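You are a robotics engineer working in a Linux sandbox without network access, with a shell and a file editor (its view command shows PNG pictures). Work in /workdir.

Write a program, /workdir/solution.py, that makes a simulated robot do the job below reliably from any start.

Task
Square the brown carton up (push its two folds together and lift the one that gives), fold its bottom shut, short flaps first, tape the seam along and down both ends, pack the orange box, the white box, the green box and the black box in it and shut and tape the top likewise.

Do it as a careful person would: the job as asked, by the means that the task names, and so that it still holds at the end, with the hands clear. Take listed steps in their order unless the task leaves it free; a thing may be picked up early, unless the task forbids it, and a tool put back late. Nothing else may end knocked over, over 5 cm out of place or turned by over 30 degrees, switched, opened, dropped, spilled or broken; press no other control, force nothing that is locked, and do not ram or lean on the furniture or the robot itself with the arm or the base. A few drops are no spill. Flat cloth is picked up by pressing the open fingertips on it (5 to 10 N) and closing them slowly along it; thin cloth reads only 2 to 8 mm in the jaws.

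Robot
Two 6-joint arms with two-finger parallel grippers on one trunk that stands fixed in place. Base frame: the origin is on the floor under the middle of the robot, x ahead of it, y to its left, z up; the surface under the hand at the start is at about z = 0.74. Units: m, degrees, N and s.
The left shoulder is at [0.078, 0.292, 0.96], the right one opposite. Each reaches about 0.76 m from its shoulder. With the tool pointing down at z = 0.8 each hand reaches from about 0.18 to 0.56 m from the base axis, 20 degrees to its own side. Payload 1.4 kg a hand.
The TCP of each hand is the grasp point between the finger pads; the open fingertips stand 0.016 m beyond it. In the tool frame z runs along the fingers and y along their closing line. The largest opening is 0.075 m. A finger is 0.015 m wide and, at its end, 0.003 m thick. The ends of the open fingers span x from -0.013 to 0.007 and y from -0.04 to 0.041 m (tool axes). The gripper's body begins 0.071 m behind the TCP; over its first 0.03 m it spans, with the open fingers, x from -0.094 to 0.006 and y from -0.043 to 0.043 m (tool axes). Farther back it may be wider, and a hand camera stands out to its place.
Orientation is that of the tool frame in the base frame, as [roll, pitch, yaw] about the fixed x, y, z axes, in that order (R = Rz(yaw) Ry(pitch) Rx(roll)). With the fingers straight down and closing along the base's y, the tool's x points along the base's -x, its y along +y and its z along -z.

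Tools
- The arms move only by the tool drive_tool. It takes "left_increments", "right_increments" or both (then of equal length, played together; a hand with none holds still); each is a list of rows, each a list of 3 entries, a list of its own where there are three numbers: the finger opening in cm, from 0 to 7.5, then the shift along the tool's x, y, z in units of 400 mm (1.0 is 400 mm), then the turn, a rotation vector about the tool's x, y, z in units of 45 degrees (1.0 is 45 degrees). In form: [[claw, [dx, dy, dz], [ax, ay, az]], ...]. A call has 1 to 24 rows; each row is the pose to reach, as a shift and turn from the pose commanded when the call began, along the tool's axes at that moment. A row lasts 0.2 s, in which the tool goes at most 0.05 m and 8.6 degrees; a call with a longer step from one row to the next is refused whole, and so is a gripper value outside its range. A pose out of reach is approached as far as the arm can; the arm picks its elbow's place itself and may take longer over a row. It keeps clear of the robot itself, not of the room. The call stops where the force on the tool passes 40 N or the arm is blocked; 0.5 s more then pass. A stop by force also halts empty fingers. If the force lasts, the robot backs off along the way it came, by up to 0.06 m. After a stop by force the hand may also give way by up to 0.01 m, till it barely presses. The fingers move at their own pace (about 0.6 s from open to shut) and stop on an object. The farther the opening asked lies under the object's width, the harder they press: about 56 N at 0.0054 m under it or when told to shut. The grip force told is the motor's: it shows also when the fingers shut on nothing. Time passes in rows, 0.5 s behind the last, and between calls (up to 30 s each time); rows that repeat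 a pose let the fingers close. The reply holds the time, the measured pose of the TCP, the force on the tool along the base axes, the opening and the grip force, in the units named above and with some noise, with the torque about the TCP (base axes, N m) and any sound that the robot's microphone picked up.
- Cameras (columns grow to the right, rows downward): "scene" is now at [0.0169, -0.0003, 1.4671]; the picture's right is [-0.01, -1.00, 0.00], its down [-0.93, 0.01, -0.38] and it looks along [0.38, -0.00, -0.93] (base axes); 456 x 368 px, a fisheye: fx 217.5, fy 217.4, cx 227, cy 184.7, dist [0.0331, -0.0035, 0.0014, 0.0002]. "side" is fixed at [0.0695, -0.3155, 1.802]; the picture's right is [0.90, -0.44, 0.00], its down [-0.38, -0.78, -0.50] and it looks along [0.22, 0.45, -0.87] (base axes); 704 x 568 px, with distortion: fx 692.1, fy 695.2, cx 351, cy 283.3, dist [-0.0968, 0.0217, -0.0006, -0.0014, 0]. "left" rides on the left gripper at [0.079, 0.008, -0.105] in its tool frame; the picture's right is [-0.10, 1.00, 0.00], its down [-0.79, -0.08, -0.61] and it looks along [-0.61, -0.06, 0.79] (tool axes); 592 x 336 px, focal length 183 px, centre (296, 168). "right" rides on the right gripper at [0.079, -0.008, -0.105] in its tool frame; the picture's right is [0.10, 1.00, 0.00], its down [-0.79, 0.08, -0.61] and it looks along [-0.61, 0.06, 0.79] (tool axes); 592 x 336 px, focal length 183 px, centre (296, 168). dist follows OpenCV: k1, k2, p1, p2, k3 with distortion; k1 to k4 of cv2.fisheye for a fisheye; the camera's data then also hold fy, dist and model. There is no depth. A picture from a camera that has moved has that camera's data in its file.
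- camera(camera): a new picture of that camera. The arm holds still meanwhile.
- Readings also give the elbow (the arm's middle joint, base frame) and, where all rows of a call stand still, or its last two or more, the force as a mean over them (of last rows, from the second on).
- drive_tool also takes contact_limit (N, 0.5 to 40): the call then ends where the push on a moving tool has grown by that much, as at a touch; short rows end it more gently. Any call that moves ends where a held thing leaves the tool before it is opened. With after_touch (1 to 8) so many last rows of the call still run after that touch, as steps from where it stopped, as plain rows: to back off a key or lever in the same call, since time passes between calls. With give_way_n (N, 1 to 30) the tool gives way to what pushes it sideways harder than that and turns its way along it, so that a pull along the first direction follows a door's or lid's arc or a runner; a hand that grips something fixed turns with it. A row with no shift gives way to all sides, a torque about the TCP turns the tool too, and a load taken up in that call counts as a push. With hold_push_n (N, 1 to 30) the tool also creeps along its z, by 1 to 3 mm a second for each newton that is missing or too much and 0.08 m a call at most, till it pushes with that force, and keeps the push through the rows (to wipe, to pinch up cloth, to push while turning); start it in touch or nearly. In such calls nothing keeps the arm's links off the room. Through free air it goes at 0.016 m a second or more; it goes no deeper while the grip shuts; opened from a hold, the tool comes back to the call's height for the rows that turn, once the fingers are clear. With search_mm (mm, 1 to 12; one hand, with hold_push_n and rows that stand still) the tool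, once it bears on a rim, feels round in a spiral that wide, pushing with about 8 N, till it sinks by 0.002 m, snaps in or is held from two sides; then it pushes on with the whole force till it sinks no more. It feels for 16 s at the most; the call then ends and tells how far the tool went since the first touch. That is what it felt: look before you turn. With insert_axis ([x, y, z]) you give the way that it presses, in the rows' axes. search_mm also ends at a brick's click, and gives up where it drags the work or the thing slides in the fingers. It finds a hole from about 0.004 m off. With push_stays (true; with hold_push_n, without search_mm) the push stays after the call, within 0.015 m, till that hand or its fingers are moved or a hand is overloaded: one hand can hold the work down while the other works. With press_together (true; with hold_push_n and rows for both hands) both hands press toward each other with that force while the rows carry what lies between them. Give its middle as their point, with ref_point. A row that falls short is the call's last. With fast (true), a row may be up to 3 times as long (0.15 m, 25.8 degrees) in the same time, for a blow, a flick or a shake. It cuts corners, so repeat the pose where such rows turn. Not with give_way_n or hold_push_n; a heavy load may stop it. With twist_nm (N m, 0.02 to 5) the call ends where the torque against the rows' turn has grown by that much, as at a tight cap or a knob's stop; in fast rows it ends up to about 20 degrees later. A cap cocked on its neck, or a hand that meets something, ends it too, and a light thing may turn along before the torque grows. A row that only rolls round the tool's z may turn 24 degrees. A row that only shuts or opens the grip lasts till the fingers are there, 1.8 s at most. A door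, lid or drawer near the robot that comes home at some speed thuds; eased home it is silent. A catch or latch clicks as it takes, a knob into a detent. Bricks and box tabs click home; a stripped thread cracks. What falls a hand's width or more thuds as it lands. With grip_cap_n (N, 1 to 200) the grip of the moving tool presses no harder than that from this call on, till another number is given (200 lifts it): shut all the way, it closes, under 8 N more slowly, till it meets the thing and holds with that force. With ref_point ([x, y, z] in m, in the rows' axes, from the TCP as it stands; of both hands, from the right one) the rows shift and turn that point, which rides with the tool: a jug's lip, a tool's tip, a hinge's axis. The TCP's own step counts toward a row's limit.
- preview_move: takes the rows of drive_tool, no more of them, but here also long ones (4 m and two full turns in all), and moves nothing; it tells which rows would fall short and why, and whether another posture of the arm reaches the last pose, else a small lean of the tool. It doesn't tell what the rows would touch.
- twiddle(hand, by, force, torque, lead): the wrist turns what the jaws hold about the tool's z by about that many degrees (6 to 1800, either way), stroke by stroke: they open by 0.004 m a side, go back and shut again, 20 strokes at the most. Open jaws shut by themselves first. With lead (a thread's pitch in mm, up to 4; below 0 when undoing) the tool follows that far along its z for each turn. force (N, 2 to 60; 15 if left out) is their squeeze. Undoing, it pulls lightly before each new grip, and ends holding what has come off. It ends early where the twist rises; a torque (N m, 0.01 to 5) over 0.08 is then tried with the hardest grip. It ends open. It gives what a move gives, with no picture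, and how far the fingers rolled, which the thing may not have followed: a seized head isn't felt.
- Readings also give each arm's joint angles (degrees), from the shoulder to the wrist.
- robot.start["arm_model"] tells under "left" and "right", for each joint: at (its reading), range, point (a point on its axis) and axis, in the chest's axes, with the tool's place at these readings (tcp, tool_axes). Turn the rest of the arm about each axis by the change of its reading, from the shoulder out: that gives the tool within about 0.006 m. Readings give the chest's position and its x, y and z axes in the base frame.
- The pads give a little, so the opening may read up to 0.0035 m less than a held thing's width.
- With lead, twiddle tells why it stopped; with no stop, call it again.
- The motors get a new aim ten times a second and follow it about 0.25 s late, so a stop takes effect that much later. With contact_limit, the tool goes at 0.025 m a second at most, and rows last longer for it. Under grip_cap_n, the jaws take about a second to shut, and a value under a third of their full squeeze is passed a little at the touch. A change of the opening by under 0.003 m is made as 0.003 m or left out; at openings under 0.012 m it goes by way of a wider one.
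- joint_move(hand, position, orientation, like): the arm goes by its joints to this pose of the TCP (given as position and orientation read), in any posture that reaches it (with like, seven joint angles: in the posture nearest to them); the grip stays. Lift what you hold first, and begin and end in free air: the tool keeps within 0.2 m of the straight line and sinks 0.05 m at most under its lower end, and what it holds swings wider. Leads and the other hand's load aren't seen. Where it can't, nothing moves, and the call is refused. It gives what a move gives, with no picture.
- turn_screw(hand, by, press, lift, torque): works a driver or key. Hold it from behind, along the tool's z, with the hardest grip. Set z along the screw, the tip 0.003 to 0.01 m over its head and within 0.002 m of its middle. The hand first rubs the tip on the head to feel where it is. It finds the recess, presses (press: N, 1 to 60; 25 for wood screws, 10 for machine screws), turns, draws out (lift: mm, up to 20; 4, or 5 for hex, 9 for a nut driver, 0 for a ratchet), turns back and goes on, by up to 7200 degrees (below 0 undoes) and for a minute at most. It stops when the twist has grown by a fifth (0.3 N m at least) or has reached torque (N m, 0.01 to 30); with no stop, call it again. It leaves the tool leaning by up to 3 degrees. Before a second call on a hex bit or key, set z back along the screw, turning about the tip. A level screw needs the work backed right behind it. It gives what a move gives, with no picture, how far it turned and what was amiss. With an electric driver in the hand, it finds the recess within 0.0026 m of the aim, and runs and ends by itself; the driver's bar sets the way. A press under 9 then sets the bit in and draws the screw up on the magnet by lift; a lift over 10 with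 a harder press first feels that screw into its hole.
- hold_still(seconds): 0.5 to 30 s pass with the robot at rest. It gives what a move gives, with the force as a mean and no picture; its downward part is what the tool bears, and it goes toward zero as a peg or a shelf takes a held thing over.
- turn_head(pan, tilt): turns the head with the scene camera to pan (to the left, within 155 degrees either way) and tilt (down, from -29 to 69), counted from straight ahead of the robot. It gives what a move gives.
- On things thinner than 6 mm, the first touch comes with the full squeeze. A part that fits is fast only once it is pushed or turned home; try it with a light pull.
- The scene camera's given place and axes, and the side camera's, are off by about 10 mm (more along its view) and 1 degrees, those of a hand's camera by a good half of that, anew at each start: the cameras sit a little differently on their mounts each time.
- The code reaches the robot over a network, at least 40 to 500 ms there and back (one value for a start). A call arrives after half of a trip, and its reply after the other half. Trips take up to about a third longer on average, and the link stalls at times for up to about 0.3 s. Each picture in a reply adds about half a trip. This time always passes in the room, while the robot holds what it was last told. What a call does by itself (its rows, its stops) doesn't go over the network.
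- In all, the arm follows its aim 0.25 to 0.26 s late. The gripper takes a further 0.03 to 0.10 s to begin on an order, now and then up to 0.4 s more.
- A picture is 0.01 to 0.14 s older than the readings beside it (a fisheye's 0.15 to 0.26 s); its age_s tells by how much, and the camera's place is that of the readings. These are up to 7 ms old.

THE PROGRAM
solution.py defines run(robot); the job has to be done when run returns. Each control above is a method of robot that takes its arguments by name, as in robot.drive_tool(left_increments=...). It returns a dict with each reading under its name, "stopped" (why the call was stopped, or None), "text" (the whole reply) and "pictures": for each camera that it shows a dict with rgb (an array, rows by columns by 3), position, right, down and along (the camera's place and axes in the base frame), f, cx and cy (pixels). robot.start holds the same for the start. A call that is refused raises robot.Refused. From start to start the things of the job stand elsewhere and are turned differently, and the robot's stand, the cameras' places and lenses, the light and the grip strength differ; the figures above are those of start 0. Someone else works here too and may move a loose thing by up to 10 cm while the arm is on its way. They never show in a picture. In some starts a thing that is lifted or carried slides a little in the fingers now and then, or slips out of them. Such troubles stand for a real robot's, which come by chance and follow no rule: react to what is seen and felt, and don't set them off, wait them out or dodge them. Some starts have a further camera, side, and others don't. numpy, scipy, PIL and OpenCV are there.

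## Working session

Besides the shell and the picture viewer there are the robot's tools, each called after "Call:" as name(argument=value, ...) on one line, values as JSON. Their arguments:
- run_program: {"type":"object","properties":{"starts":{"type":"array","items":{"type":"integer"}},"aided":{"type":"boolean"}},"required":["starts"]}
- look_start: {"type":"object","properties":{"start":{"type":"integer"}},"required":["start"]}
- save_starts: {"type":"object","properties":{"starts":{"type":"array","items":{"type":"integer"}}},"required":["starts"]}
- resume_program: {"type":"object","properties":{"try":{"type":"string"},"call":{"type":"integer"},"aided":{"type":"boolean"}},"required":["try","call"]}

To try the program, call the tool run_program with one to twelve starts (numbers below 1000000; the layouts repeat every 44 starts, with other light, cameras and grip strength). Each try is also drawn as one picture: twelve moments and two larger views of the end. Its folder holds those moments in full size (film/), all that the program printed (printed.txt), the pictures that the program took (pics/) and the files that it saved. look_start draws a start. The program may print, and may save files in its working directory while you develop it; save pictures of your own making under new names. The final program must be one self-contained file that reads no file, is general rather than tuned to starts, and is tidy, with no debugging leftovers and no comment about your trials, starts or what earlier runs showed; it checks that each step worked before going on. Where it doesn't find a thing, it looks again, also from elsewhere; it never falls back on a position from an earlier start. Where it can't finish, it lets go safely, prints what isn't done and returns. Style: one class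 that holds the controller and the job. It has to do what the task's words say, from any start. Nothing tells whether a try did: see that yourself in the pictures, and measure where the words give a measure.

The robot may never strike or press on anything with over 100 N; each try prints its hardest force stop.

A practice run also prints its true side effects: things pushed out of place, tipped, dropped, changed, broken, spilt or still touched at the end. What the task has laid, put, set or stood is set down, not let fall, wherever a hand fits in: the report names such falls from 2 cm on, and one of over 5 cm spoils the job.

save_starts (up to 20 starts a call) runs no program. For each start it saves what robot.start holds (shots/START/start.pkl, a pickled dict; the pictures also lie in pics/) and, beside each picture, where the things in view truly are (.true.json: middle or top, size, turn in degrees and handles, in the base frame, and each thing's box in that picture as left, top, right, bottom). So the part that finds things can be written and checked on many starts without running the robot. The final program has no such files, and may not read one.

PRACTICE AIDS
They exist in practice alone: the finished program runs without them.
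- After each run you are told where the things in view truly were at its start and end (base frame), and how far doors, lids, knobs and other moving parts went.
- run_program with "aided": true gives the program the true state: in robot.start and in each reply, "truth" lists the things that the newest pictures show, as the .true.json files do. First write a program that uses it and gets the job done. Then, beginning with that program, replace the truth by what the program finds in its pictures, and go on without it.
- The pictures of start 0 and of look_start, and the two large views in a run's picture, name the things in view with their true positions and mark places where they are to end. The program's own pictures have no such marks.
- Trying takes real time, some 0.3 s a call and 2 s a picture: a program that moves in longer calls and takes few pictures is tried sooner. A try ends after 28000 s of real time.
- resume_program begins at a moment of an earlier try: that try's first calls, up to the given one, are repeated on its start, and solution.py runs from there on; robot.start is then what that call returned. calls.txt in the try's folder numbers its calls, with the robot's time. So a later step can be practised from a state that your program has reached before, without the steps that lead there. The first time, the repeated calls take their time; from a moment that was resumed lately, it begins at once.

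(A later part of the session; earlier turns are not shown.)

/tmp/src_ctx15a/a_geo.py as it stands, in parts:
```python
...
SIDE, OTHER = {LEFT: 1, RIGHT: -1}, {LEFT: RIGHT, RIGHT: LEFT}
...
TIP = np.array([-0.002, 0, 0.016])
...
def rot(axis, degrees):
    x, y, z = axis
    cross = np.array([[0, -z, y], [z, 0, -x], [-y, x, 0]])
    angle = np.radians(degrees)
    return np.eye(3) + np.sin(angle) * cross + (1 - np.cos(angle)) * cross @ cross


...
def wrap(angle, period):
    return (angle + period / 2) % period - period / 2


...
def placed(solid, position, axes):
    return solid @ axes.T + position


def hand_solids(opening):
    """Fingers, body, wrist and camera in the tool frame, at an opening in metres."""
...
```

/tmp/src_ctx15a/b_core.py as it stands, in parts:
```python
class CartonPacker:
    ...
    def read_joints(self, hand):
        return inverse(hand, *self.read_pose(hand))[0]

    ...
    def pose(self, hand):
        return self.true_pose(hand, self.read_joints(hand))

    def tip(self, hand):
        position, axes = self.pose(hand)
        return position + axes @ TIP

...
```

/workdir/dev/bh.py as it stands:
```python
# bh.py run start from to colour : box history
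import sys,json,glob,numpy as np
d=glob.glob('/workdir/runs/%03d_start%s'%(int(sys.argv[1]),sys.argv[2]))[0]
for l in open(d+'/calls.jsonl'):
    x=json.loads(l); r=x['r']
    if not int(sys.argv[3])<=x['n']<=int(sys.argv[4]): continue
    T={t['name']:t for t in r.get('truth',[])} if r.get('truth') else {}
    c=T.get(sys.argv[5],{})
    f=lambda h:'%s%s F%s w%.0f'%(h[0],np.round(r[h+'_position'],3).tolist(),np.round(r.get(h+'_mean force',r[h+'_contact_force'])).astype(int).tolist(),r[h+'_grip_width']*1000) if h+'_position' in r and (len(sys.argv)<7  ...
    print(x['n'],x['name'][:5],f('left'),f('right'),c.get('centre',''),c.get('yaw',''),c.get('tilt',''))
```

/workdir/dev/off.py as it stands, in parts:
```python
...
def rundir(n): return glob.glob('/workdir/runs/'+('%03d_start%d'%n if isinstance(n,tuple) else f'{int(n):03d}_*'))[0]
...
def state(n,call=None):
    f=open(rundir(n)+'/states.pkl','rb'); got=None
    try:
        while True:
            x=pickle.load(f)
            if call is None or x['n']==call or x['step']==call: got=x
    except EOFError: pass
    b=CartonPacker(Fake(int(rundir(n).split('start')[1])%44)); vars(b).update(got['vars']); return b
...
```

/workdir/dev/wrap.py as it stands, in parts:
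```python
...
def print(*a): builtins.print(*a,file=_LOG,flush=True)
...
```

```bash
cd /workdir && python3 dev/bh.py 81 8 130 165 "black box" | cut -c1-170; python3 dev/bh.py 81 8 166 256 "black box" | grep camer | cut -c1-170;  echo; python3 dev/bh.py 81 22 118 150 "white box" | cut -c1-170; python3 dev/bh.py 81 22 150 216 "white box" | grep camer | cut -c1-170
```

```text
130 drive l[0.162, 0.522, 1.016] F[0, 0, -1] w62 r[0.38, -0.022, 0.901] F[-3, -2, 0] w66 [0.722, 0.007, 0.757] -77.0 0
131 camer   [0.722, 0.007, 0.757] -77.0 0
132 drive l[0.162, 0.522, 1.016] F[0, 0, 0] w62 r[0.376, -0.025, 0.835] F[0, -1, 0] w66 [0.722, 0.007, 0.757] -77.0 0
133 drive l[0.162, 0.522, 1.016] F[0, 1, -2] w62 r[0.381, -0.022, 0.809] F[0, -1, 2] w66 [0.722, 0.007, 0.757] -77.0 0
134 drive l[0.162, 0.522, 1.016] F[0, 1, 0] w62 r[0.38, -0.022, 0.783] F[-1, -1, 0] w66 [0.722, 0.007, 0.757] -77.0 0
135 drive l[0.162, 0.522, 1.016] F[0, 0, -1] w62 r[0.38, -0.023, 0.783] F[-2, -1, 2] w46 [0.722, 0.007, 0.757] -77.0 0
136 drive l[0.162, 0.522, 1.016] F[0, 0, 0] w62 r[0.385, -0.022, 0.852] F[1, 0, -1] w46 [0.722, 0.007, 0.757] -77.0 0
137 drive l[0.162, 0.522, 1.016] F[1, 1, -1] w62 r[0.409, -0.384, 0.844] F[-3, 0, 0] w46 [0.722, 0.007, 0.757] -77.0 0
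138 drive l[0.162, 0.522, 1.016] F[0, 0, 0] w62 r[0.403, -0.386, 0.811] F[0, 0, 0] w46 [0.722, 0.007, 0.757] -77.0 0
139 drive l[0.162, 0.522, 1.016] F[0, 1, 0] w62 r[0.409, -0.386, 0.783] F[-1, 1, 1] w46 [0.722, 0.007, 0.757] -77.0 0
140 drive l[0.162, 0.522, 1.016] F[0, 1, 1] w62 r[0.41, -0.386, 0.771] F[0, 0, 0] w46 [0.722, 0.007, 0.757] -77.0 0
141 drive l[0.162, 0.522, 1.016] F[0, 0, -1] w62 r[0.41, -0.386, 0.771] F[0, 0, 1] w62 [0.722, 0.007, 0.757] -77.0 0
142 drive l[0.162, 0.522, 1.016] F[0, 0, -1] w62 r[0.411, -0.387, 0.886] F[0, 0, -1] w62 [0.722, 0.007, 0.757] -77.0 0
143 drive l[0.162, 0.522, 1.017] F[0, 1, -1] w62 r[0.161, -0.525, 1.015] F[0, -2, 1] w62 [0.722, 0.007, 0.757] -77.0 0
144 camer   [0.722, 0.007, 0.757] -77.0 0
145 drive l[0.66, 0.126, 0.91] F[-4, -1, 0] w0 r[0.684, -0.128, 0.889] F[-4, -1, 1] w0 [0.722, 0.007, 0.757] -77.0 0
146 drive l[0.66, 0.104, 0.907] F[1, -2, 1] w0 r[0.684, -0.104, 0.888] F[-4, 0, 1] w0 [0.722, 0.007, 0.757] -77.0 0
147 drive l[0.698, 0.067, 0.833] F[-4, 0, 2] w0 r[0.715, -0.059, 0.814] F[-4, 0, 0] w0 [0.722, 0.007, 0.757] -77.0 0
148 drive l[0.697, 0.068, 0.804] F[-5, 0, 2] w0 r[0.714, -0.06, 0.789] F[-1, 0, 2] w0 [0.722, 0.007, 0.757] -77.0 0
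149 drive l[0.699, 0.066, 0.805] F[-5, 2, 3] w0 r[0.716, -0.059, 0.784] F[-6, -2, 2] w0 [0.722, 0.007, 0.757] -77.0 0
150 drive l[0.699, 0.066, 0.805] F[-5, 0, 2] w0 r[0.717, -0.059, 0.786] F[-4, -1, 2] w0 [0.722, 0.007, 0.757] -77.0 0
151 drive l[0.698, 0.067, 0.788] F[-4, 2, 1] w0 r[0.715, -0.06, 0.768] F[-5, -2, 2] w0 [0.722, 0.007, 0.757] -77.0 0
152 drive l[0.697, 0.048, 0.788] F[2, 2, 0] w0 r[0.714, -0.04, 0.773] F[-2, -4, 1] w0 [0.725, 0.009, 0.757] -80.0 0
153 drive l[0.598, 0.064, 0.785] F[2, -1, -1] w0 r[0.615, -0.058, 0.764] F[3, 2, -2] w0 [0.727, 0.012, 0.757] -85.0 0
154 drive l[0.566, 0.101, 0.91] F[3, -1, 0] w0 r[0.589, -0.102, 0.888] F[2, 1, 0] w0 [0.727, 0.012, 0.757] -85.0 0
155 drive l[0.182, 0.526, 1.012] F[0, 2, 1] w0 r[0.178, -0.53, 1.01] F[1, 0, -1] w0 [0.727, 0.012, 0.757] -85.0 0
156 drive l[0.167, 0.522, 1.014] F[0, -1, -2] w0 r[0.165, -0.524, 1.014] F[0, 0, -1] w0 [0.727, 0.012, 0.757] -85.0 0
157 camer   [0.727, 0.012, 0.757] -85.0 0
158 drive l[0.66, 0.179, 0.916] F[-3, 1, 0] w0 r[0.684, -0.184, 0.896] F[-4, 0, 0] w0 [0.727, 0.012, 0.757] -85.0 0
159 drive l[0.663, 0.107, 0.904] F[-4, 1, 0] w0 r[0.685, -0.1, 0.885] F[-4, 0, 1] w0 [0.727, 0.012, 0.757] -85.0 0
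160 drive l[0.701, 0.071, 0.832] F[-4, 1, 0] w0 r[0.715, -0.055, 0.81] F[-4, -1, 1] w0 [0.727, 0.012, 0.757] -85.0 0
161 drive l[0.7, 0.07, 0.806] F[-4, 2, 0] w0 r[0.716, -0.056, 0.786] F[-4, -1, 2] w0 [0.727, 0.012, 0.757] -85.0 0
162 drive l[0.702, 0.07, 0.807] F[-1, 0, 1] w0 r[0.719, -0.055, 0.788] F[-4, -1, 2] w0 [0.727, 0.012, 0.757] -85.0 0
163 drive l[0.701, 0.071, 0.803] F[2, 0, 1] w0 r[0.719, -0.055, 0.788] F[-5, -2, 2] w0 [0.727, 0.012, 0.757] -85.0 0
164 drive l[0.7, 0.071, 0.787] F[-5, 1, 2] w0 r[0.717, -0.054, 0.769] F[-3, 0, 1] w0 [0.727, 0.012, 0.757] -85.0 0
165 drive l[0.702, 0.052, 0.792] F[-2, 4, 2] w0 r[0.718, -0.036, 0.773] F[0, -4, 0] w0 [0.729, 0.012, 0.757] -84.0 0
170 camer   [0.732, 0.017, 0.757] -89.0 0
182 camer   [0.735, 0.021, 0.757] -93.0 0
194 camer   [0.739, 0.022, 0.757] -92.0 0
206 camer   [0.743, 0.024, 0.757] -86.0 0
218 camer   [0.745, 0.028, 0.757] -85.0 0
231 camer   [0.747, 0.031, 0.757] -87.0 0
243 camer   [0.749, 0.032, 0.757] -81.0 0
256 camer   [0.751, 0.036, 0.757] -84.0 0

118 drive l[0.161, 0.522, 1.013] F[0, 0, 0] w62 r[0.381, -0.028, 0.786] F[1, 0, 0] w66 [0.729, 0.012, 0.757] -117.0 0
119 drive l[0.161, 0.522, 1.013] F[1, 0, 0] w62 r[0.38, -0.027, 0.786] F[-1, -1, 2] w46 [0.729, 0.012, 0.757] -117.0 0
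120 drive l[0.161, 0.522, 1.013] F[0, 1, 1] w62 r[0.384, -0.026, 0.85] F[0, 1, -1] w46 [0.729, 0.012, 0.757] -117.0 0
121 drive l[0.161, 0.522, 1.013] F[1, 1, 0] w62 r[0.412, -0.428, 0.846] F[-4, 0, -1] w46 [0.729, 0.012, 0.757] -117.0 0
122 drive l[0.161, 0.522, 1.013] F[1, 1, 0] w62 r[0.406, -0.428, 0.81] F[0, 0, 1] w46 [0.729, 0.012, 0.757] -117.0 0
123 drive l[0.161, 0.522, 1.013] F[-1, 0, -1] w62 r[0.409, -0.428, 0.783] F[-1, 0, 0] w46 [0.729, 0.012, 0.757] -117.0 0
124 drive l[0.161, 0.522, 1.013] F[0, 0, 0] w62 r[0.412, -0.429, 0.78] F[-2, 2, 0] w46 [0.729, 0.012, 0.757] -117.0 0
125 drive l[0.161, 0.522, 1.013] F[1, 0, 0] w62 r[0.41, -0.428, 0.771] F[-3, 1, 3] w46 [0.729, 0.012, 0.757] -117.0 0
126 drive l[0.161, 0.522, 1.013] F[0, 0, 0] w62 r[0.41, -0.428, 0.772] F[0, 0, 0] w62 [0.729, 0.012, 0.757] -117.0 0
127 drive l[0.161, 0.522, 1.013] F[0, 0, 0] w62 r[0.416, -0.432, 0.885] F[0, 0, -1] w62 [0.729, 0.012, 0.757] -117.0 0
128 drive l[0.162, 0.522, 1.013] F[-1, 0, 0] w62 r[0.164, -0.523, 1.016] F[0, -2, 2] w62 [0.729, 0.012, 0.757] -117.0 0
129 camer   [0.729, 0.012, 0.757] -117.0 0
130 drive l[0.708, 0.202, 0.891] F[-4, 0, 1] w0 r[0.649, -0.159, 0.898] F[-4, 0, 1] w0 [0.729, 0.012, 0.757] -117.0 0
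131 drive l[0.713, 0.118, 0.876] F[-4, 1, 0] w0 r[0.643, -0.085, 0.884] F[-5, 0, 1] w0 [0.729, 0.012, 0.757] -117.0 0
132 drive l[0.749, 0.071, 0.809] F[-5, 2, 1] w0 r[0.685, -0.044, 0.815] F[-4, 0, 0] w0 [0.729, 0.012, 0.757] -117.0 0
133 drive l[0.747, 0.072, 0.78] F[-5, 1, 2] w0 r[0.683, -0.045, 0.785] F[-5, -1, 1] w0 [0.729, 0.012, 0.757] -117.0 0
134 drive l[0.749, 0.072, 0.781] F[-3, 2, 2] w0 r[0.686, -0.044, 0.784] F[-4, -1, 2] w0 [0.729, 0.012, 0.757] -117.0 0
135 drive l[0.748, 0.072, 0.761] F[-3, 1, 2] w0 r[0.684, -0.044, 0.768] F[-4, 0, 2] w0 [0.729, 0.012, 0.757] -117.0 0
136 drive l[0.739, 0.059, 0.755] F[1, 5, -1] w0 r[0.696, -0.032, 0.772] F[-8, -6, 2] w0 [0.732, 0.011, 0.757] -112.0 0
137 drive l[0.649, 0.069, 0.756] F[-1, -1, 0] w0 r[0.583, -0.044, 0.761] F[3, 1, -2] w0 [0.732, -0.005, 0.757] -92.0 0
138 drive l[0.618, 0.115, 0.88] F[2, -2, -1] w0 r[0.552, -0.083, 0.888] F[3, 1, -1] w0 [0.732, -0.005, 0.757] -92.0 0
139 drive l[0.212, 0.542, 1.0] F[0, 1, 1] w0 r[0.22, -0.534, 1.0] F[0, 0, 0] w0 [0.732, -0.005, 0.757] -92.0 0
140 drive l[0.165, 0.522, 1.014] F[0, 1, 0] w0 r[0.166, -0.521, 1.015] F[1, 0, 0] w0 [0.732, -0.005, 0.757] -92.0 0
141 camer   [0.732, -0.005, 0.757] -92.0 0
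142 drive l[0.688, 0.186, 0.893] F[0, 0, 0] w0 r[0.678, -0.202, 0.893] F[-4, 1, 1] w0 [0.732, -0.005, 0.757] -92.0 0
143 drive l[0.689, 0.103, 0.88] F[-4, 0, 2] w0 r[0.68, -0.122, 0.882] F[-3, 0, 1] w0 [0.732, -0.005, 0.757] -92.0 0
144 drive l[0.721, 0.056, 0.806] F[-4, 0, 1] w0 r[0.714, -0.077, 0.807] F[-4, -1, 2] w0 [0.732, -0.005, 0.757] -92.0 0
145 drive l[0.722, 0.057, 0.781] F[-6, 1, 2] w0 r[0.714, -0.076, 0.782] F[-3, -2, 3] w0 [0.732, -0.005, 0.757] -92.0 0
146 drive l[0.725, 0.056, 0.783] F[-1, 0, 0] w0 r[0.717, -0.077, 0.784] F[-4, -1, 2] w0 [0.732, -0.005, 0.757] -92.0 0
147 drive l[0.726, 0.056, 0.781] F[-6, 1, 0] w0 r[0.717, -0.077, 0.784] F[-4, -2, 2] w0 [0.732, -0.005, 0.757] -92.0 0
148 drive l[0.723, 0.057, 0.763] F[-5, 1, 2] w0 r[0.715, -0.076, 0.765] F[-4, 0, 2] w0 [0.732, -0.005, 0.757] -92.0 0
149 drive l[0.723, 0.038, 0.766] F[-1, 5, 1] w0 r[0.718, -0.058, 0.772] F[-5, -6, 2] w0 [0.732, -0.007, 0.757] -92.0 0
150 drive l[0.624, 0.055, 0.757] F[3, -1, -2] w0 r[0.615, -0.076, 0.76] F[2, 1, -3] w0 [0.735, -0.01, 0.757] -90.0 0
154 camer   [0.735, -0.01, 0.757] -90.0 0
166 camer   [0.738, -0.014, 0.757] -90.0 0
179 camer   [0.741, -0.018, 0.757] -86.0 0
192 camer   [0.743, -0.018, 0.757] -90.0 0
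204 camer   [0.746, -0.021, 0.757] -88.0 0
216 camer   [0.751, -0.026, 0.757] -93.0 0
```

```bash
cd /workdir && cat > /tmp/d1.py <<'E'
exec(open('/workdir/dev/off.py').read())
for run,calls,name in (((81,8),(151,152,153,164,165),'black box'),((81,22),(135,136,137,148,149,150),'white box')):
    R={x['n']:x['r'] for x in map(json.loads,open(rundir(run)+'/calls.jsonl'))}
    for c in calls:
        b=state(run,c); b.reading=R[c]; t={t['name']:t for t in R[c]['truth']}[name]
        F=rot(Z,wrap(t['yaw'],90))
        print(run,c,t['yaw'],t['size'])
        for h in HANDS:
            p,A=b.pose(h); sol=[placed(s,p,A) for s in hand_solids(0)[:2]]
            pts=(np.concatenate(sol)-t['centre'])@F
            i=np.argmin(SIDE[h]*pts[:,1])
            print('   ',h,'tip',((b.tip(h)-t['centre'])@F*1000).round(),'inmost',(pts[i]*1000).round(),'aim',((placed(TIP,*b.aim[h])-t['centre'])@F*1000).round(),'z',(A[:,2]@F).round(2),'y',(A[:,1]@F).round(2),b.read_joints(h).round())
E
python3 /tmp/d1.py; grep -n "^BOX\|^TIP\|^YIELD\|^FLEX" src/a_geo.py; sed -n '/^def hand_solids/,/^def /p;/^def tip_on/,/^def /p;/^def facing/,/^def /p' src/a_geo.py
```

```text
(81, 8) 151 -77.0 [0.072, 0.048, 0.034]
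    left tip [ 8. 56.  5.] inmost [ 2. 51.  6.] aim [ 9. 55.  4.] z [ 0.49 -0.69 -0.53] y [-0.09  0.57 -0.82] [11. 77. 52. -6. 65. 62.]
    right tip [-10. -55.   4.] inmost [-86. -14.  74.] aim [ -9. -55.   4.] z [ 0.68  0.56 -0.47] y [-0.64  0.13 -0.76] [ 16.  77.  54.  -7.  58. -79.]
(81, 8) 152 -80.0 [0.072, 0.048, 0.034]
    left tip [-2. 37.  6.] inmost [-9. 31.  6.] aim [-7. 27. 12.] z [ 0.52 -0.68 -0.52] y [-0.1   0.56 -0.82] [13. 78. 49. -6. 65. 63.]
    right tip [ -7. -38.   9.] inmost [-88.  -3.  78.] aim [-12. -22.  10.] z [ 0.65  0.61 -0.46] y [-0.63  0.09 -0.77] [ 17.  78.  51.  -7.  58. -78.]
(81, 8) 153 -85.0 [0.072, 0.048, 0.034]
    left tip [-105.   58.    2.] inmost [-111.   52.    3.] aim [-104.   60.    4.] z [ 0.58 -0.62 -0.53] y [-0.17  0.54 -0.82] [ 14.  58.  95. -31.  66.  64.]
    right tip [-108.  -51.   -0.] inmost [-189.  -22.   71.] aim [-106.  -51.    4.] z [ 0.59  0.65 -0.47] y [-0.65  0.04 -0.76] [ 19.  59.  95. -31.  60. -76.]
(81, 8) 164 -85.0 [0.072, 0.048, 0.034]
    left tip [-3. 57.  4.] inmost [-8. 50.  5.] aim [-1. 56.  4.] z [ 0.59 -0.61 -0.54] y [-0.18  0.55 -0.82] [11. 77. 51. -5. 65. 62.]
    right tip [ -6. -55.   4.] inmost [-101.  -29.   55.] aim [ -3. -56.   4.] z [ 0.59  0.65 -0.47] y [-0.5  -0.16 -0.85] [ 16.  77.  55.  -8.  57. -94.]
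(81, 8) 165 -84.0 [0.072, 0.048, 0.034]
    left tip [-4. 37. 10.] inmost [-10.  31.  10.] aim [-10.  28.  12.] z [ 0.58 -0.63 -0.52] y [-0.14  0.55 -0.82] [12. 78. 48. -5. 66. 63.]
    right tip [ -5. -37.   8.] inmost [-101.  -10.   58.] aim [-12. -22.  10.] z [ 0.61  0.65 -0.46] y [-0.48 -0.15 -0.86] [ 18.  79.  52.  -9.  58. -93.]
(81, 22) 135 -117.0 [0.072, 0.048, 0.034]
    left tip [-3. 56.  3.] inmost [-82.  -6.  51.] aim [-1. 56.  4.] z [ 0.83 -0.36 -0.41] y [0.47 0.08 0.88] [ 14.  87.  39.  -5.  58. -91.]
    right tip [ -8. -55.   5.] inmost [-16. -52.   6.] aim [ -7. -54.   4.] z [ 0.3   0.86 -0.42] y [-0.11  0.46  0.88] [ 12.  80.  52. -14.  59.  62.]
(81, 22) 136 -112.0 [0.072, 0.048, 0.034]
    left tip [-4. 40. -2.] inmost [-89. -14.  47.] aim [-7. 18.  3.] z [ 0.8  -0.44 -0.41] y [0.48 0.04 0.88] [ 16.  86.  43.  -8.  58. -90.]
    right tip [ -9. -38.   9.] inmost [-17. -34.  10.] aim [-14. -31.  14.] z [ 0.39  0.83 -0.4 ] y [-0.09  0.46  0.88] [ 13.  84.  44. -11.  60.  62.]
(81, 22) 137 -92.0 [0.072, 0.048, 0.034]
    left tip [-84.  63.   1.] inmost [-181.   41.   50.] aim [-81.  65.   4.] z [ 0.6  -0.69 -0.41] y [ 0.47 -0.12  0.88] [ 17.  66.  88. -34.  60. -88.]
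    right tip [-136.  -33.   -2.] inmost [-142.  -27.   -1.] aim [-132.  -33.    4.] z [ 0.63  0.65 -0.42] y [0.1  0.46 0.88] [ 15.  63.  95. -40.  61.  64.]
(81, 22) 148 -92.0 [0.072, 0.048, 0.034]
    left tip [-8. 53.  5.] inmost [-104.   30.   56.] aim [-6. 53.  4.] z [ 0.56 -0.68 -0.47] y [ 0.5  -0.18  0.85] [ 16.  80.  50.  -5.  59. -93.]
    right tip [ -7. -58.   5.] inmost [-107.  -44.   52.] aim [ -6. -59.   4.] z [ 0.55  0.73 -0.41] y [-0.44 -0.16 -0.88] [ 14.  76.  61. -17.  54. -92.]
(81, 22) 149 -92.0 [0.072, 0.048, 0.034]
    left tip [-7. 36.  8.] inmost [-104.   15.   58.] aim [-13.  21.  11.] z [ 0.56 -0.69 -0.46] y [ 0.48 -0.19  0.86] [ 18.  81.  47.  -4.  59. -92.]
    right tip [ -5. -37.  12.] inmost [-106.  -24.   58.] aim [-14. -24.  11.] z [ 0.54  0.74 -0.39] y [-0.42 -0.16 -0.89] [ 15.  78.  58. -17.  54. -91.]
(81, 22) 150 -90.0 [0.072, 0.048, 0.034]
    left tip [-109.   57.   -0.] inmost [-206.   38.   52.] aim [-107.   58.    4.] z [ 0.53 -0.7  -0.47] y [ 0.49 -0.2   0.85] [ 20.  62.  92. -30.  61. -90.]
    right tip [-114.  -53.    1.] inmost [-212.  -35.   49.] aim [-111.  -53.    4.] z [ 0.56  0.72 -0.41] y [-0.46 -0.14 -0.88] [ 17.  61.  99. -41.  56. -89.]
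27:YIELD = np.array([0.17, 0.17, 0.17, 5.05, 5.05, 5.05])
28:FLEX = 0.00025
29:TIP = np.array([-0.002, 0, 0.016])
41:BOX, BOX_ON_SIDE = np.array([0.072, 0.048, 0.034]), np.array([0.072, 0.034, 0.048])
42:BOXES = ('orange', 'white', 'green', 'black')
def facing(hand, lean=0, tilt=0, yaw=0, roll=0):
    """Fingers down, rolled, leant with the tips inward, tilted with the tips ahead, then yawed."""
    side = SIDE[hand]
    return rot(Z, yaw) @ rot(Y, -tilt) @ rot(X, -side * lean) @ rot(Z, side * roll) @ DOWN


def tip_at(point, axes):
def tip_on(point, axes, normal=Z):
    """The same for shut fingers whose corner is to touch a surface there."""
    return tip_at(point + np.abs(normal @ axes) @ (0.0075, 0.003, 0) * normal, axes)


def arm_base(hand):
def hand_solids(opening):
    """Fingers, body, wrist and camera in the tool frame, at an opening in metres."""
    finger = vec((0.006, 0, 0.016), (-0.009, 0, 0.016), (0.006, 0.003, 0.016), (-0.009, 0.003, 0.016),
                 (0.006, 0, -0.065), (0.006, 0.024, -0.055), (-0.094, 0, -0.047), (-0.094, 0, -0.065),
                 (-0.094, 0.012, -0.055), (-0.05, 0.036, -0.06), (-0.02, 0.036, -0.06)) + opening / 2 * Y
    return [finger, finger * (1, -1, 1), block((-0.094, -0.05, -0.09), (0.006, 0.05, -0.064)),
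            block((-0.078, -0.034, -0.2), (-0.01, 0.034, -0.09)), block((0.06, -0.025, -0.127), (0.098, 0.025, -0.089))]


@functools.lru_cache
def hand_points(opening):
```

```bash
cd /workdir; grep -a "#2[6-9][0-9]\|#3\|#4\|shift\|gun\|MARK\|!!" runs/081_start81/log.txt | cut -c1-190 | sed -n '1,45p'
```

```text
== MARK calibrated call 35 t=65
== MARK stock call 39 t=65
== MARK lined call 186 t=353
== MARK squared call 212 t=418
== MARK stood call 224 t=443
== MARK bottom call 258 t=522
   shift [0.468 0.23  0.   ] -> [   0.41    0.18 -105.  ] cost 1.05 hold [0] 13
   gunfit [0.459 0.233 0.967] [84 83]
   gunfit [   0.413    0.179 -104.588] [87 83]
   gun left [-1.  2.  0.] [-2.  1.  1.]
   gunfit [-0.002 -0.005 -1.344] [92 60]
   gun left [ 2.  3. -2.] [ 1.  2. -2.]
   gunfit [-0.001 -0.004 -1.675] [91 63]
   gun left [ 3.  3. -1.] [ 2.  2. -1.]
== MARK held call 294 t=580
#295 left hand out of reach, a row 1 (row 1: the arm would meet the other arm; short by 0.013 m and 0.0 degrees)
#295 FAILED tape1 | left hand out of reach, approached as far as the arm can | play<play<move<start_tape<start_tape<tape_seam
#295  l[ 0.296 -0.148  1.149] F[-2. -0. -2.] r[ 0.431 -0.063  0.897] F[ 0.  1. 12.] backB=87 frontB=91 leftB=98 right wall=87 rightB=96 [0.361, -0.045, 0.851] -155.0 90
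   shift [   0.427    0.139 -108.588] -> [   0.41    0.18 -105.  ] cost 0.04 hold [0] 13
   gunfit [   0.429    0.143 -105.682] [83 83]
#323 STOPPED stopped in row 3 (left hand): the force on the tool passed its limit at 42 N (the readings are from after the 
#323 FAILED tape1 | stopped in row 3 (left hand): the force on the tool passed its limit at 42 N (the readings | play<play<move<settle<grasp_gun<shift_gun<tape_seam
#323  l[0.445 0.194 0.785] F[-2. -2.  5.] r[ 0.171 -0.519  0.998] F[ 0. -0. -0.] frontB=53 leftB=98 [0.358, -0.038, 0.851] -155.0 90
   shift [   0.427    0.14  -109.682] -> [   0.41    0.18 -105.  ] cost 0.05 hold [0] 13
   gunfit [   0.428    0.143 -106.184] [85 84]
   gunfit [   0.409    0.179 -104.255] [87 84]
   gun left [-0.  2. -0.] [-1.  2. -1.]
   gunfit [-0.002 -0.005 -1.12 ] [92 55]
#376 left hand out of reach, a row 3 (row 3: the arm would meet the other arm; short by 0.004 m and 1.0 degrees)
#376 FAILED tape1 | left hand out of reach, approached as far as the arm can | play<play<move<carry_gun<tape_seam
#376  l[ 0.299 -0.147  1.147] F[ 0. -0. -2.] r[ 0.435 -0.062  0.898] F[-1.  1. 11.] backB=86 frontB=91 leftB=98 right wall=87 rightB=96 [0.362, -0.045, 0.851] -155.0 90
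   shift [   0.429    0.135 -108.255] -> [   0.41    0.18 -105.  ] cost 0.03 hold [0] 13
   gunfit [   0.432    0.14  -105.257] [83 80]
#404 STOPPED stopped in row 3 (left hand): the force on the tool passed its limit at 42 N (the readings are from after the 
#404 FAILED tape1 | stopped in row 3 (left hand): the force on the tool passed its limit at 42 N (the readings | play<play<move<settle<grasp_gun<shift_gun<tape_seam
#404  l[0.452 0.188 0.786] F[ 1. -4.  6.] r[ 0.173 -0.517  0.997] F[ 0. -0. -0.] frontB=53 leftB=98 [0.36, -0.041, 0.851] -155.0 90
   shift [   0.431    0.136 -109.257] -> [   0.41    0.18 -105.  ] cost 0.04 hold [0] 13
   gunfit [   0.431    0.14  -105.773] [85 85]
   gunfit [   0.408    0.18  -104.271] [88 84]
   gun left [ 0.  2. -0.] [-1.  2.  0.]
   gunfit [-0.001 -0.006 -1.478] [90 57]
#456 left hand out of reach, a row 3 (row 3: the arm would meet the other arm; short by 0.011 m and 3.0 degrees)
#456 FAILED tape1 | left hand out of reach, approached as far as the arm can | play<play<move<carry_gun<tape_seam
#456  l[ 0.308 -0.146  1.147] F[-1.  0. -3.] r[ 0.441 -0.063  0.898] F[-1.  2. 10.] backB=86 frontB=91 leftB=98 right wall=87 rightB=96 [0.363, -0.049, 0.851] -155.0 90
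   shift [   0.425    0.142 -106.271] -> [   0.41    0.18 -105.  ] cost 0.01 hold [0] 13
```

```bash
cd /workdir && python3 dev/bh.py 81 81 292 338 "red tape gun" l | cut -c1-130; grep -a -h -A1 "MARK black" runs/081_start{3,19,20,44}/log.txt | head -0;  for s in 3 19 20 44 45 72; do grep -a "shift" runs/081_start$s/log.txt | cut -c1-110; done
```

```text
292 drive l[0.321, -0.108, 1.141] F[0, 0, -3] w22  [0.279, -0.128, 1.088] -158.0 86
293 drive l[0.293, -0.134, 1.148] F[1, 0, -2] w22  [0.257, -0.151, 1.09] -154.0 90
294 camer   [0.257, -0.151, 1.09] -153.0 90
295 drive l[0.293, -0.134, 1.148] F[-2, 0, -2] w22  [0.257, -0.151, 1.09] -153.0 90
296 drive l[0.287, -0.12, 1.167] F[1, -2, -3] w22  [0.251, -0.141, 1.109] -137.0 95
297 drive l[0.286, -0.12, 1.169] F[0, -3, -4] w22  [0.251, -0.142, 1.111] -136.0 96
298 drive l[0.288, -0.117, 1.188] F[1, -2, -2] w22  [0.254, -0.143, 1.131] -122.0 100
299 drive l[0.288, -0.117, 1.191] F[1, -3, -3] w22  [0.254, -0.144, 1.134] -120.0 101
300 drive l[0.288, -0.11, 1.21] F[2, -2, -3] w22  [0.255, -0.141, 1.154] -110.0 106
301 drive l[0.287, -0.11, 1.213] F[2, -3, -3] w22  [0.255, -0.141, 1.157] -109.0 107
302 drive l[0.288, -0.1, 1.232] F[1, -3, -2] w22  [0.258, -0.135, 1.177] -101.0 111
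303 drive l[0.287, -0.099, 1.234] F[0, -2, -3] w22  [0.257, -0.135, 1.181] -100.0 112
304 drive l[0.287, -0.075, 1.251] F[1, -2, -3] w22  [0.259, -0.115, 1.2] -95.0 117
305 drive l[0.285, -0.075, 1.254] F[0, -1, -3] w22  [0.256, -0.115, 1.203] -95.0 118
306 drive l[0.285, -0.075, 1.254] F[2, -1, -3] w22  [0.256, -0.115, 1.203] -95.0 118
307 drive l[0.489, 0.2, 0.944] F[-2, 1, -3] w22  [0.471, 0.141, 0.948] -119.0 30
308 drive l[0.428, 0.206, 0.801] F[-1, 1, -3] w22  [0.429, 0.143, 0.807] -106.0 6
309 drive l[0.428, 0.205, 0.786] F[-1, 0, -3] w22  [0.428, 0.143, 0.792] -106.0 6
310 drive l[0.416, 0.23, 0.778] F[2, 0, -5] w22  [0.419, 0.167, 0.778] -104.0 1
311 drive l[0.413, 0.238, 0.784] F[2, 0, -5] w22  [0.415, 0.175, 0.783] -104.0 0
312 drive l[0.426, 0.205, 0.767] F[-3, 4, 6] w22  [0.427, 0.144, 0.772] -105.0 4
313 drive l[0.426, 0.205, 0.768] F[-3, 1, 2] w22  [0.427, 0.144, 0.772] -105.0 4
314 drive l[0.426, 0.206, 0.768] F[0, 0, 0] w60  [0.427, 0.142, 0.769] -106.0 0
315 drive l[0.433, 0.215, 0.874] F[1, 0, -1] w60  [0.427, 0.142, 0.769] -106.0 0
316 drive l[0.177, 0.509, 0.976] F[1, 1, 1] w60    
317 drive l[0.176, 0.509, 0.976] F[1, 1, 0] w60    
318 camer     
319 drive l[0.44, 0.169, 0.934] F[-3, 1, 0] w60  [0.427, 0.142, 0.769] -106.0 0
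320 drive l[0.439, 0.154, 0.933] F[-1, 0, 0] w60  [0.427, 0.142, 0.769] -106.0 0
321 camer   [0.427, 0.142, 0.769] -106.0 0
322 drive l[0.443, 0.196, 0.824] F[-1, 0, 1] w60  [0.427, 0.142, 0.769] -106.0 0
323 drive l[0.446, 0.195, 0.802] F[-2, -2, 5] w60  [0.427, 0.142, 0.769] -106.0 0
324 drive l[0.444, 0.195, 0.82] F[0, 0, -2] w60  [0.427, 0.142, 0.769] -106.0 0
325 drive l[0.442, 0.196, 0.821] F[0, -1, 0] w60  [0.427, 0.142, 0.769] -106.0 0
326 drive l[0.442, 0.2, 0.848] F[0, -2, -1] w60  [0.427, 0.142, 0.769] -106.0 0
327 drive l[0.439, 0.201, 0.849] F[0, 0, -1] w60  [0.427, 0.142, 0.769] -106.0 0
328 drive l[0.443, 0.204, 0.886] F[1, -1, 0] w60  [0.427, 0.142, 0.769] -106.0 0
329 drive l[0.438, 0.206, 0.887] F[1, -1, -1] w60  [0.427, 0.142, 0.769] -106.0 0
330 drive l[0.441, 0.211, 0.934] F[0, 0, 0] w60  [0.427, 0.142, 0.769] -106.0 0
331 drive l[0.437, 0.213, 0.935] F[-1, 0, -1] w60  [0.427, 0.142, 0.769] -106.0 0
332 drive l[0.439, 0.229, 1.0] F[0, 0, -1] w60  [0.427, 0.142, 0.769] -106.0 0
333 drive l[0.436, 0.231, 1.0] F[0, 0, -1] w60  [0.427, 0.142, 0.769] -106.0 0
334 drive l[0.436, 0.231, 1.0] F[1, 0, -1] w60  [0.427, 0.142, 0.769] -106.0 0
335 drive l[0.162, 0.516, 1.024] F[1, 1, 0] w60    
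336 camer     
337 drive l[0.429, 0.194, 0.936] F[-3, 0, -1] w60  [0.427, 0.142, 0.769] -106.0 0
338 drive l[0.431, 0.179, 0.933] F[-3, 2, -1] w60  [0.427, 0.142, 0.769] -106.0 0
   shift [0.553 0.374 6.   ] -> [   0.41     0.312 -105.   ] cost 1.44 hold [0] 12
   shift [  0.431   0.308 -96.644] -> [   0.41     0.312 -105.   ] cost 0.18 hold [1] 13
   shift [   0.41     0.308 -105.379] -> [0.55  0.378 8.   ] cost 3.23 hold [1] 7
   shift [  0.52    0.317 -50.689] -> [0.55  0.378 8.   ] cost 0.59 hold [0] 13
   shift [ 0.516  0.285 12.   ] -> [   0.41     0.218 -105.   ] cost 1.17 hold [0] 13
   shift [   0.414    0.205 -105.422] -> [ 0.515  0.283 10.   ] cost 1.15 hold [0] 13
   shift [ 0.462  0.33  10.   ] -> [   0.41     0.266 -105.   ] cost 1.15 hold [0] 13
   shift [   0.411    0.265 -105.974] -> [ 0.464  0.331 10.   ] cost 1.16 hold [0] 13
   shift [0.37  0.381 4.   ] -> [   0.41     0.314 -105.   ] cost 1.42 hold [0] 12
   shift [  0.401   0.304 -94.641] -> [0.371 0.38  2.   ] cost 0.97 hold [0] 13
   shift [ 0.417  0.345 14.   ] -> [   0.41     0.277 -105.   ] cost 1.19 hold [0] 13
   shift [   0.412    0.27  -104.081] -> [ 0.416  0.342 12.   ] cost 1.16 hold [0] 13
   shift [ 0.494  0.294 12.   ] -> [   0.41     0.231 -105.   ] cost 1.17 hold [0] 13
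   shift [   0.419    0.22  -102.824] -> [ 0.494  0.296 14.   ] cost 1.17 hold [0] 13
```

```bash
cd /workdir && python3 - <<'E'
import json
for s,ns in ((81,(293,295,296,376)),(19,(550,551,552)),(72,(521,))):
    for l in open(f'runs/081_start{s}/calls.jsonl'):
        x=json.loads(l)
        if x['n'] in ns: print(s,x['n'],{k:v for k,v in x['r'].items() if k not in('truth',) and not any(w in k for w in('torque','elbow','chest','head','grip','force','joint'))})
E
sed -n '295,296p' runs/081_start81/calls.txt | cut -c1-600
```

```text
81 293 {'stopped': None, 'clock': 580.1, 'left_position': [0.2932, -0.134, 1.1477], 'left_orientation': [-90.4, 73.2, -155.1], 'right_position': [0.4292, -0.0678, 0.9128], 'right_orientation': [171.1, -39.1, 121.0]}
81 295 {'stopped': None, 'clock': 581.1, 'left_position': [0.2933, -0.134, 1.1477], 'left_orientation': [-90.2, 73.3, -155.0], 'left hand out of reach, approached as far as the arm can': 'row 1 (row 1: the arm would meet the other arm; short by 0.013 m and 0.0 degrees)', 'right_position': [0.4292, -0.0678, 0.9128], 'right_orientation': [171.1, -39.1, 121.0]}
81 296 {'stopped': None, 'clock': 581.9, 'left_position': [0.2874, -0.1198, 1.1668], 'left_orientation': [-73.9, 72.9, -139.4], 'right_position': [0.4292, -0.0678, 0.9128], 'right_orientation': [171.1, -39.1, 121.0]}
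81 376 {'stopped': None, 'clock': 704.7, 'left_position': [0.2958, -0.1332, 1.1463], 'left_orientation': [-94.9, 72.1, -159.6], 'left hand out of reach, approached as far as the arm can': 'row 3 (row 3: the arm would meet the other arm; short by 0.004 m and 1.0 degrees)', 'right_position': [0.434, -0.0673, 0.9133], 'right_orientation': [171.0, -38.4, 120.6], 'stops so far': '1, the hardest at 42 N'}
19 550 {'stopped': None, 'taken': ''}
19 551 {'stopped': None, 'clock': 946.7, 'left_position': [0.4764, 0.01, 0.9506], 'left_orientation': [-165.9, 32.6, 114.7], 'right_position': [0.2487, -0.1788, 0.9571], 'right_orientation': [176.8, 44.4, -149.8], 'right hand out of reach, approached as far as the arm can': "row 20 (row 20: the arm would meet the robot's body; short by 0.012 m and 3.0 degrees)"}
19 552 {'stopped': None, 'clock': 947.6, 'left_position': [0.4789, 0.0177, 0.9616], 'left_orientation': [-166.4, 33.1, 114.2], 'right_position': [0.2492, -0.1785, 0.9574], 'right_orientation': [176.8, 44.6, -149.8]}
72 521 {'stopped': None, 'clock': 989.8, 'left_position': [0.487, 0.0501, 0.9602], 'left_orientation': [-171.3, 31.0, 114.9], 'right_position': [0.2538, -0.1864, 0.9557], 'right_orientation': [177.0, 44.5, -150.6], 'right hand out of reach, approached as far as the arm can': "row 19 (row 19: the arm would meet the robot's body; short by 0.006 m and 2.0 degrees)"}
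295 581.1 s drive_tool
296 581.9 s drive_tool
```

```bash
cd /workdir && grep -a "tape \|cover\|gun left\|gunfit\|cut \|FAIL\|MARK held" runs/081_start38/log.txt | cut -c1-700 | sed -n '1,60p'
```

```text
   gunfit [ 0.464  0.383 11.656] [86 83]
   gunfit [   0.411    0.316 -104.112] [89 82]
   gun left [-0. -4.  0.] [-1. -2. -0.]
   gunfit [ 0.009 -0.015 -9.625] [82 50]
   gun left [-6. -2. -5.] [-6. -3.  1.]
   gunfit [ 0.001 -0.004 -0.01 ] [79 44]
   gun left [-16.  -2.  -2.] [-14.  -3.  19.]
== MARK held call 349 t=649
   tape -116,0,5/-4,-4 -112,-2,5/-7,-5 -110,-8,18/-3,-6 -106,-5,32/-4,-7 -76,-6,46/0,-5 -66,1,51/0,-7 -76,2,50/0,-5 -86,10,45/0,-1 -84,7,43/-1,0 -74,3,43/-1,3 -62,1,43/-3,2 -50,0,43/-2,1 -40,0,44/-2,1 -21,-1,44/-2,3 -15,5,46/-5,1 -8,12,47/-9,0 0,15,48/-11,0 65,-16,45/-4,4 77,-12,46/0,1 85,-7,46/1,1 107,1,31/-1,-2 114,-10,25/-4,-4 99,-2,21/5,-6 93,3,22/7,-5 93,2,21/3,-3 92,1,16/3,-2 93,0,11/4,-3 press 11.3
   cut 5 
   cover 0.00
   cover 0.00
   cover 0.00
#413 FAILED tape1 | the tape does not cover the seam and both ends | inspect_tape<tape_seam
   gunfit [   0.408    0.324 -102.892] [87 80]
   gun left [ 1. -3. -0.] [ 0. -2. -0.]
   gunfit [ 0.008 -0.015 -9.745] [79 42]
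#444 FAILED tape1 | stopped in row 8 (left hand): the held thing left the tool; the commanded pose is now the  | play<play<move<carry_gun<tape_seam
   gunfit [   0.449    0.24  -114.484] [87 80]
   gunfit [   0.408    0.318 -103.723] [85 78]
   gun left [ 3. -3.  0.] [ 2. -2. -0.]
   gunfit [ 0.006 -0.014 -8.914] [76 44]
   gun left [-4. -3. -2.] [-5. -2. -1.]
   gunfit [-0.001 -0.004  1.816] [81 33]
   gun left [-11.  -3.  -2.] [-10.  -2.  16.]
== MARK held call 495 t=866
   tape -115,0,3/-3,-3 -109,-3,5/-6,-4 -106,-7,19/-5,-7 -105,-3,29/-5,-6 -104,-2,40/-5,-6 -70,-2,51/1,-6 -77,0,52/0,-6 -83,10,47/-1,0 -80,5,47/-2,2 -71,3,47/-1,2 -62,0,47/-1,2 -49,0,47/-2,3 -40,-1,47/-3,3 -16,0,48/-1,0 -12,5,49/-4,3 -5,9,49/-8,1 44,-4,49/-3,2 80,-8,49/-3,2 85,-5,49/-2,2 90,-3,49/-3,1 105,4,35/-2,-4 113,-8,27/-4,-3 102,-1,23/5,-5 98,2,23/5,-6 97,2,20/5,-4 97,2,14/3,-3 97,1,10/3,-2 press 9.6
   cut 5 
   cover 0.00
   cover 0.00
   cover 0.00
#559 FAILED tape1 | the tape does not cover the seam and both ends | inspect_tape<tape_seam
   gunfit [   0.404    0.321 -102.953] [86 77]
   gun left [ 1. -4.  0.] [ 0. -3.  0.]
   gunfit [ 0.007 -0.015 -9.736] [77 47]
   gun left [-5. -3. -2.] [-6. -2.  0.]
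   gunfit [ 0.    -0.002  2.664] [86 25]
   gun left [-5. -3. -2.] [-6. -2.  0.]
== MARK held call 595 t=1016
   tape -113,0,2/-3,-5 -109,-2,3/-5,-3* -107,-8,16/-5,-6* -105,-5,27/-5,-8 -104,-2,36/-5,-6* -102,-1,44/-4,-6 -103,1,47/-4,-6 -101,-1,53/-2,-4 -84,-4,58/-1,-4 -82,7,52/0,0* -80,5,52/-1,3 -71,2,52/-2,3 -60,2,52/-1,4* -48,0,53/-2,3* -34,0,53/-2,0* -17,1,53/-2,2* 4,-1,53/-2,4* 35,-4,54/-3,0* 59,-1,54/-4,1* 81,-1,55/-3,3* 83,-1,55/-5,2 90,0,55/-4,2 108,2,41/-2,-3 115,-5,33/-3,-4 103,1,32/3,-2 100,2,32/7,-5 99,3,25/5,-3* 99,3,21/4,-2 99,2,12/4,-2 press 8.9
   cut 2 rip, snap
   cover 1.00
   cover 1.00
   cover 1.00
   cover 1.00
   cover 0.00
   gunfit [   0.404    0.319 -102.305] [89 81]
   gun left [ 1. -3.  0.] [ 0. -2. -0.]
   gunfit [ 0.009 -0.015 -9.772] [80 46]
   gun left [-7. -1. -2.] [-7. -0. -0.]
   gunfit [ 0.002 -0.003  1.842] [88 35]
   gun left [-15.  -1.  -1.] [-14.  -0.  19.]
== MARK held call 874 t=1489
   tape -117,9,-22/-3,-4 -113,1,-19/-6,-3 -110,-6,-1/-4,-5 -109,-11,14/-6,-7 -78,-23,45/0,-4 -69,-7,52/1,-5 -77,-3,55/0,-6 -88,13,45/1,-3 -85,8,44/-1,1 -74,3,43/-2,4 -63,1,44/-1,3 -49,1,44/0,2 -36,0,45/-1,1 -17,0,45/-2,3 -12,5,47/-5,1 -5,11,48/-8,0 2,11,49/-10,1 79,-21,46/-3,3 84,-11,47/1,1 92,-4,46/2,1 105,5,33/-4,-3 112,-10,25/-3,-3 102,-2,25/4,-7 98,0,23/6,-6 98,0,22/3,-2 98,1,17/2,-3 98,0,11/1,-2 press 10.7
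   cut 5 
   cover 0.00
   cover 0.12
   cover 0.00
#939 FAILED tape2 | the tape does not cover the seam and both ends | inspect_tape<tape_seam
   gunfit [   0.402    0.327 -101.279] [88 82]
```

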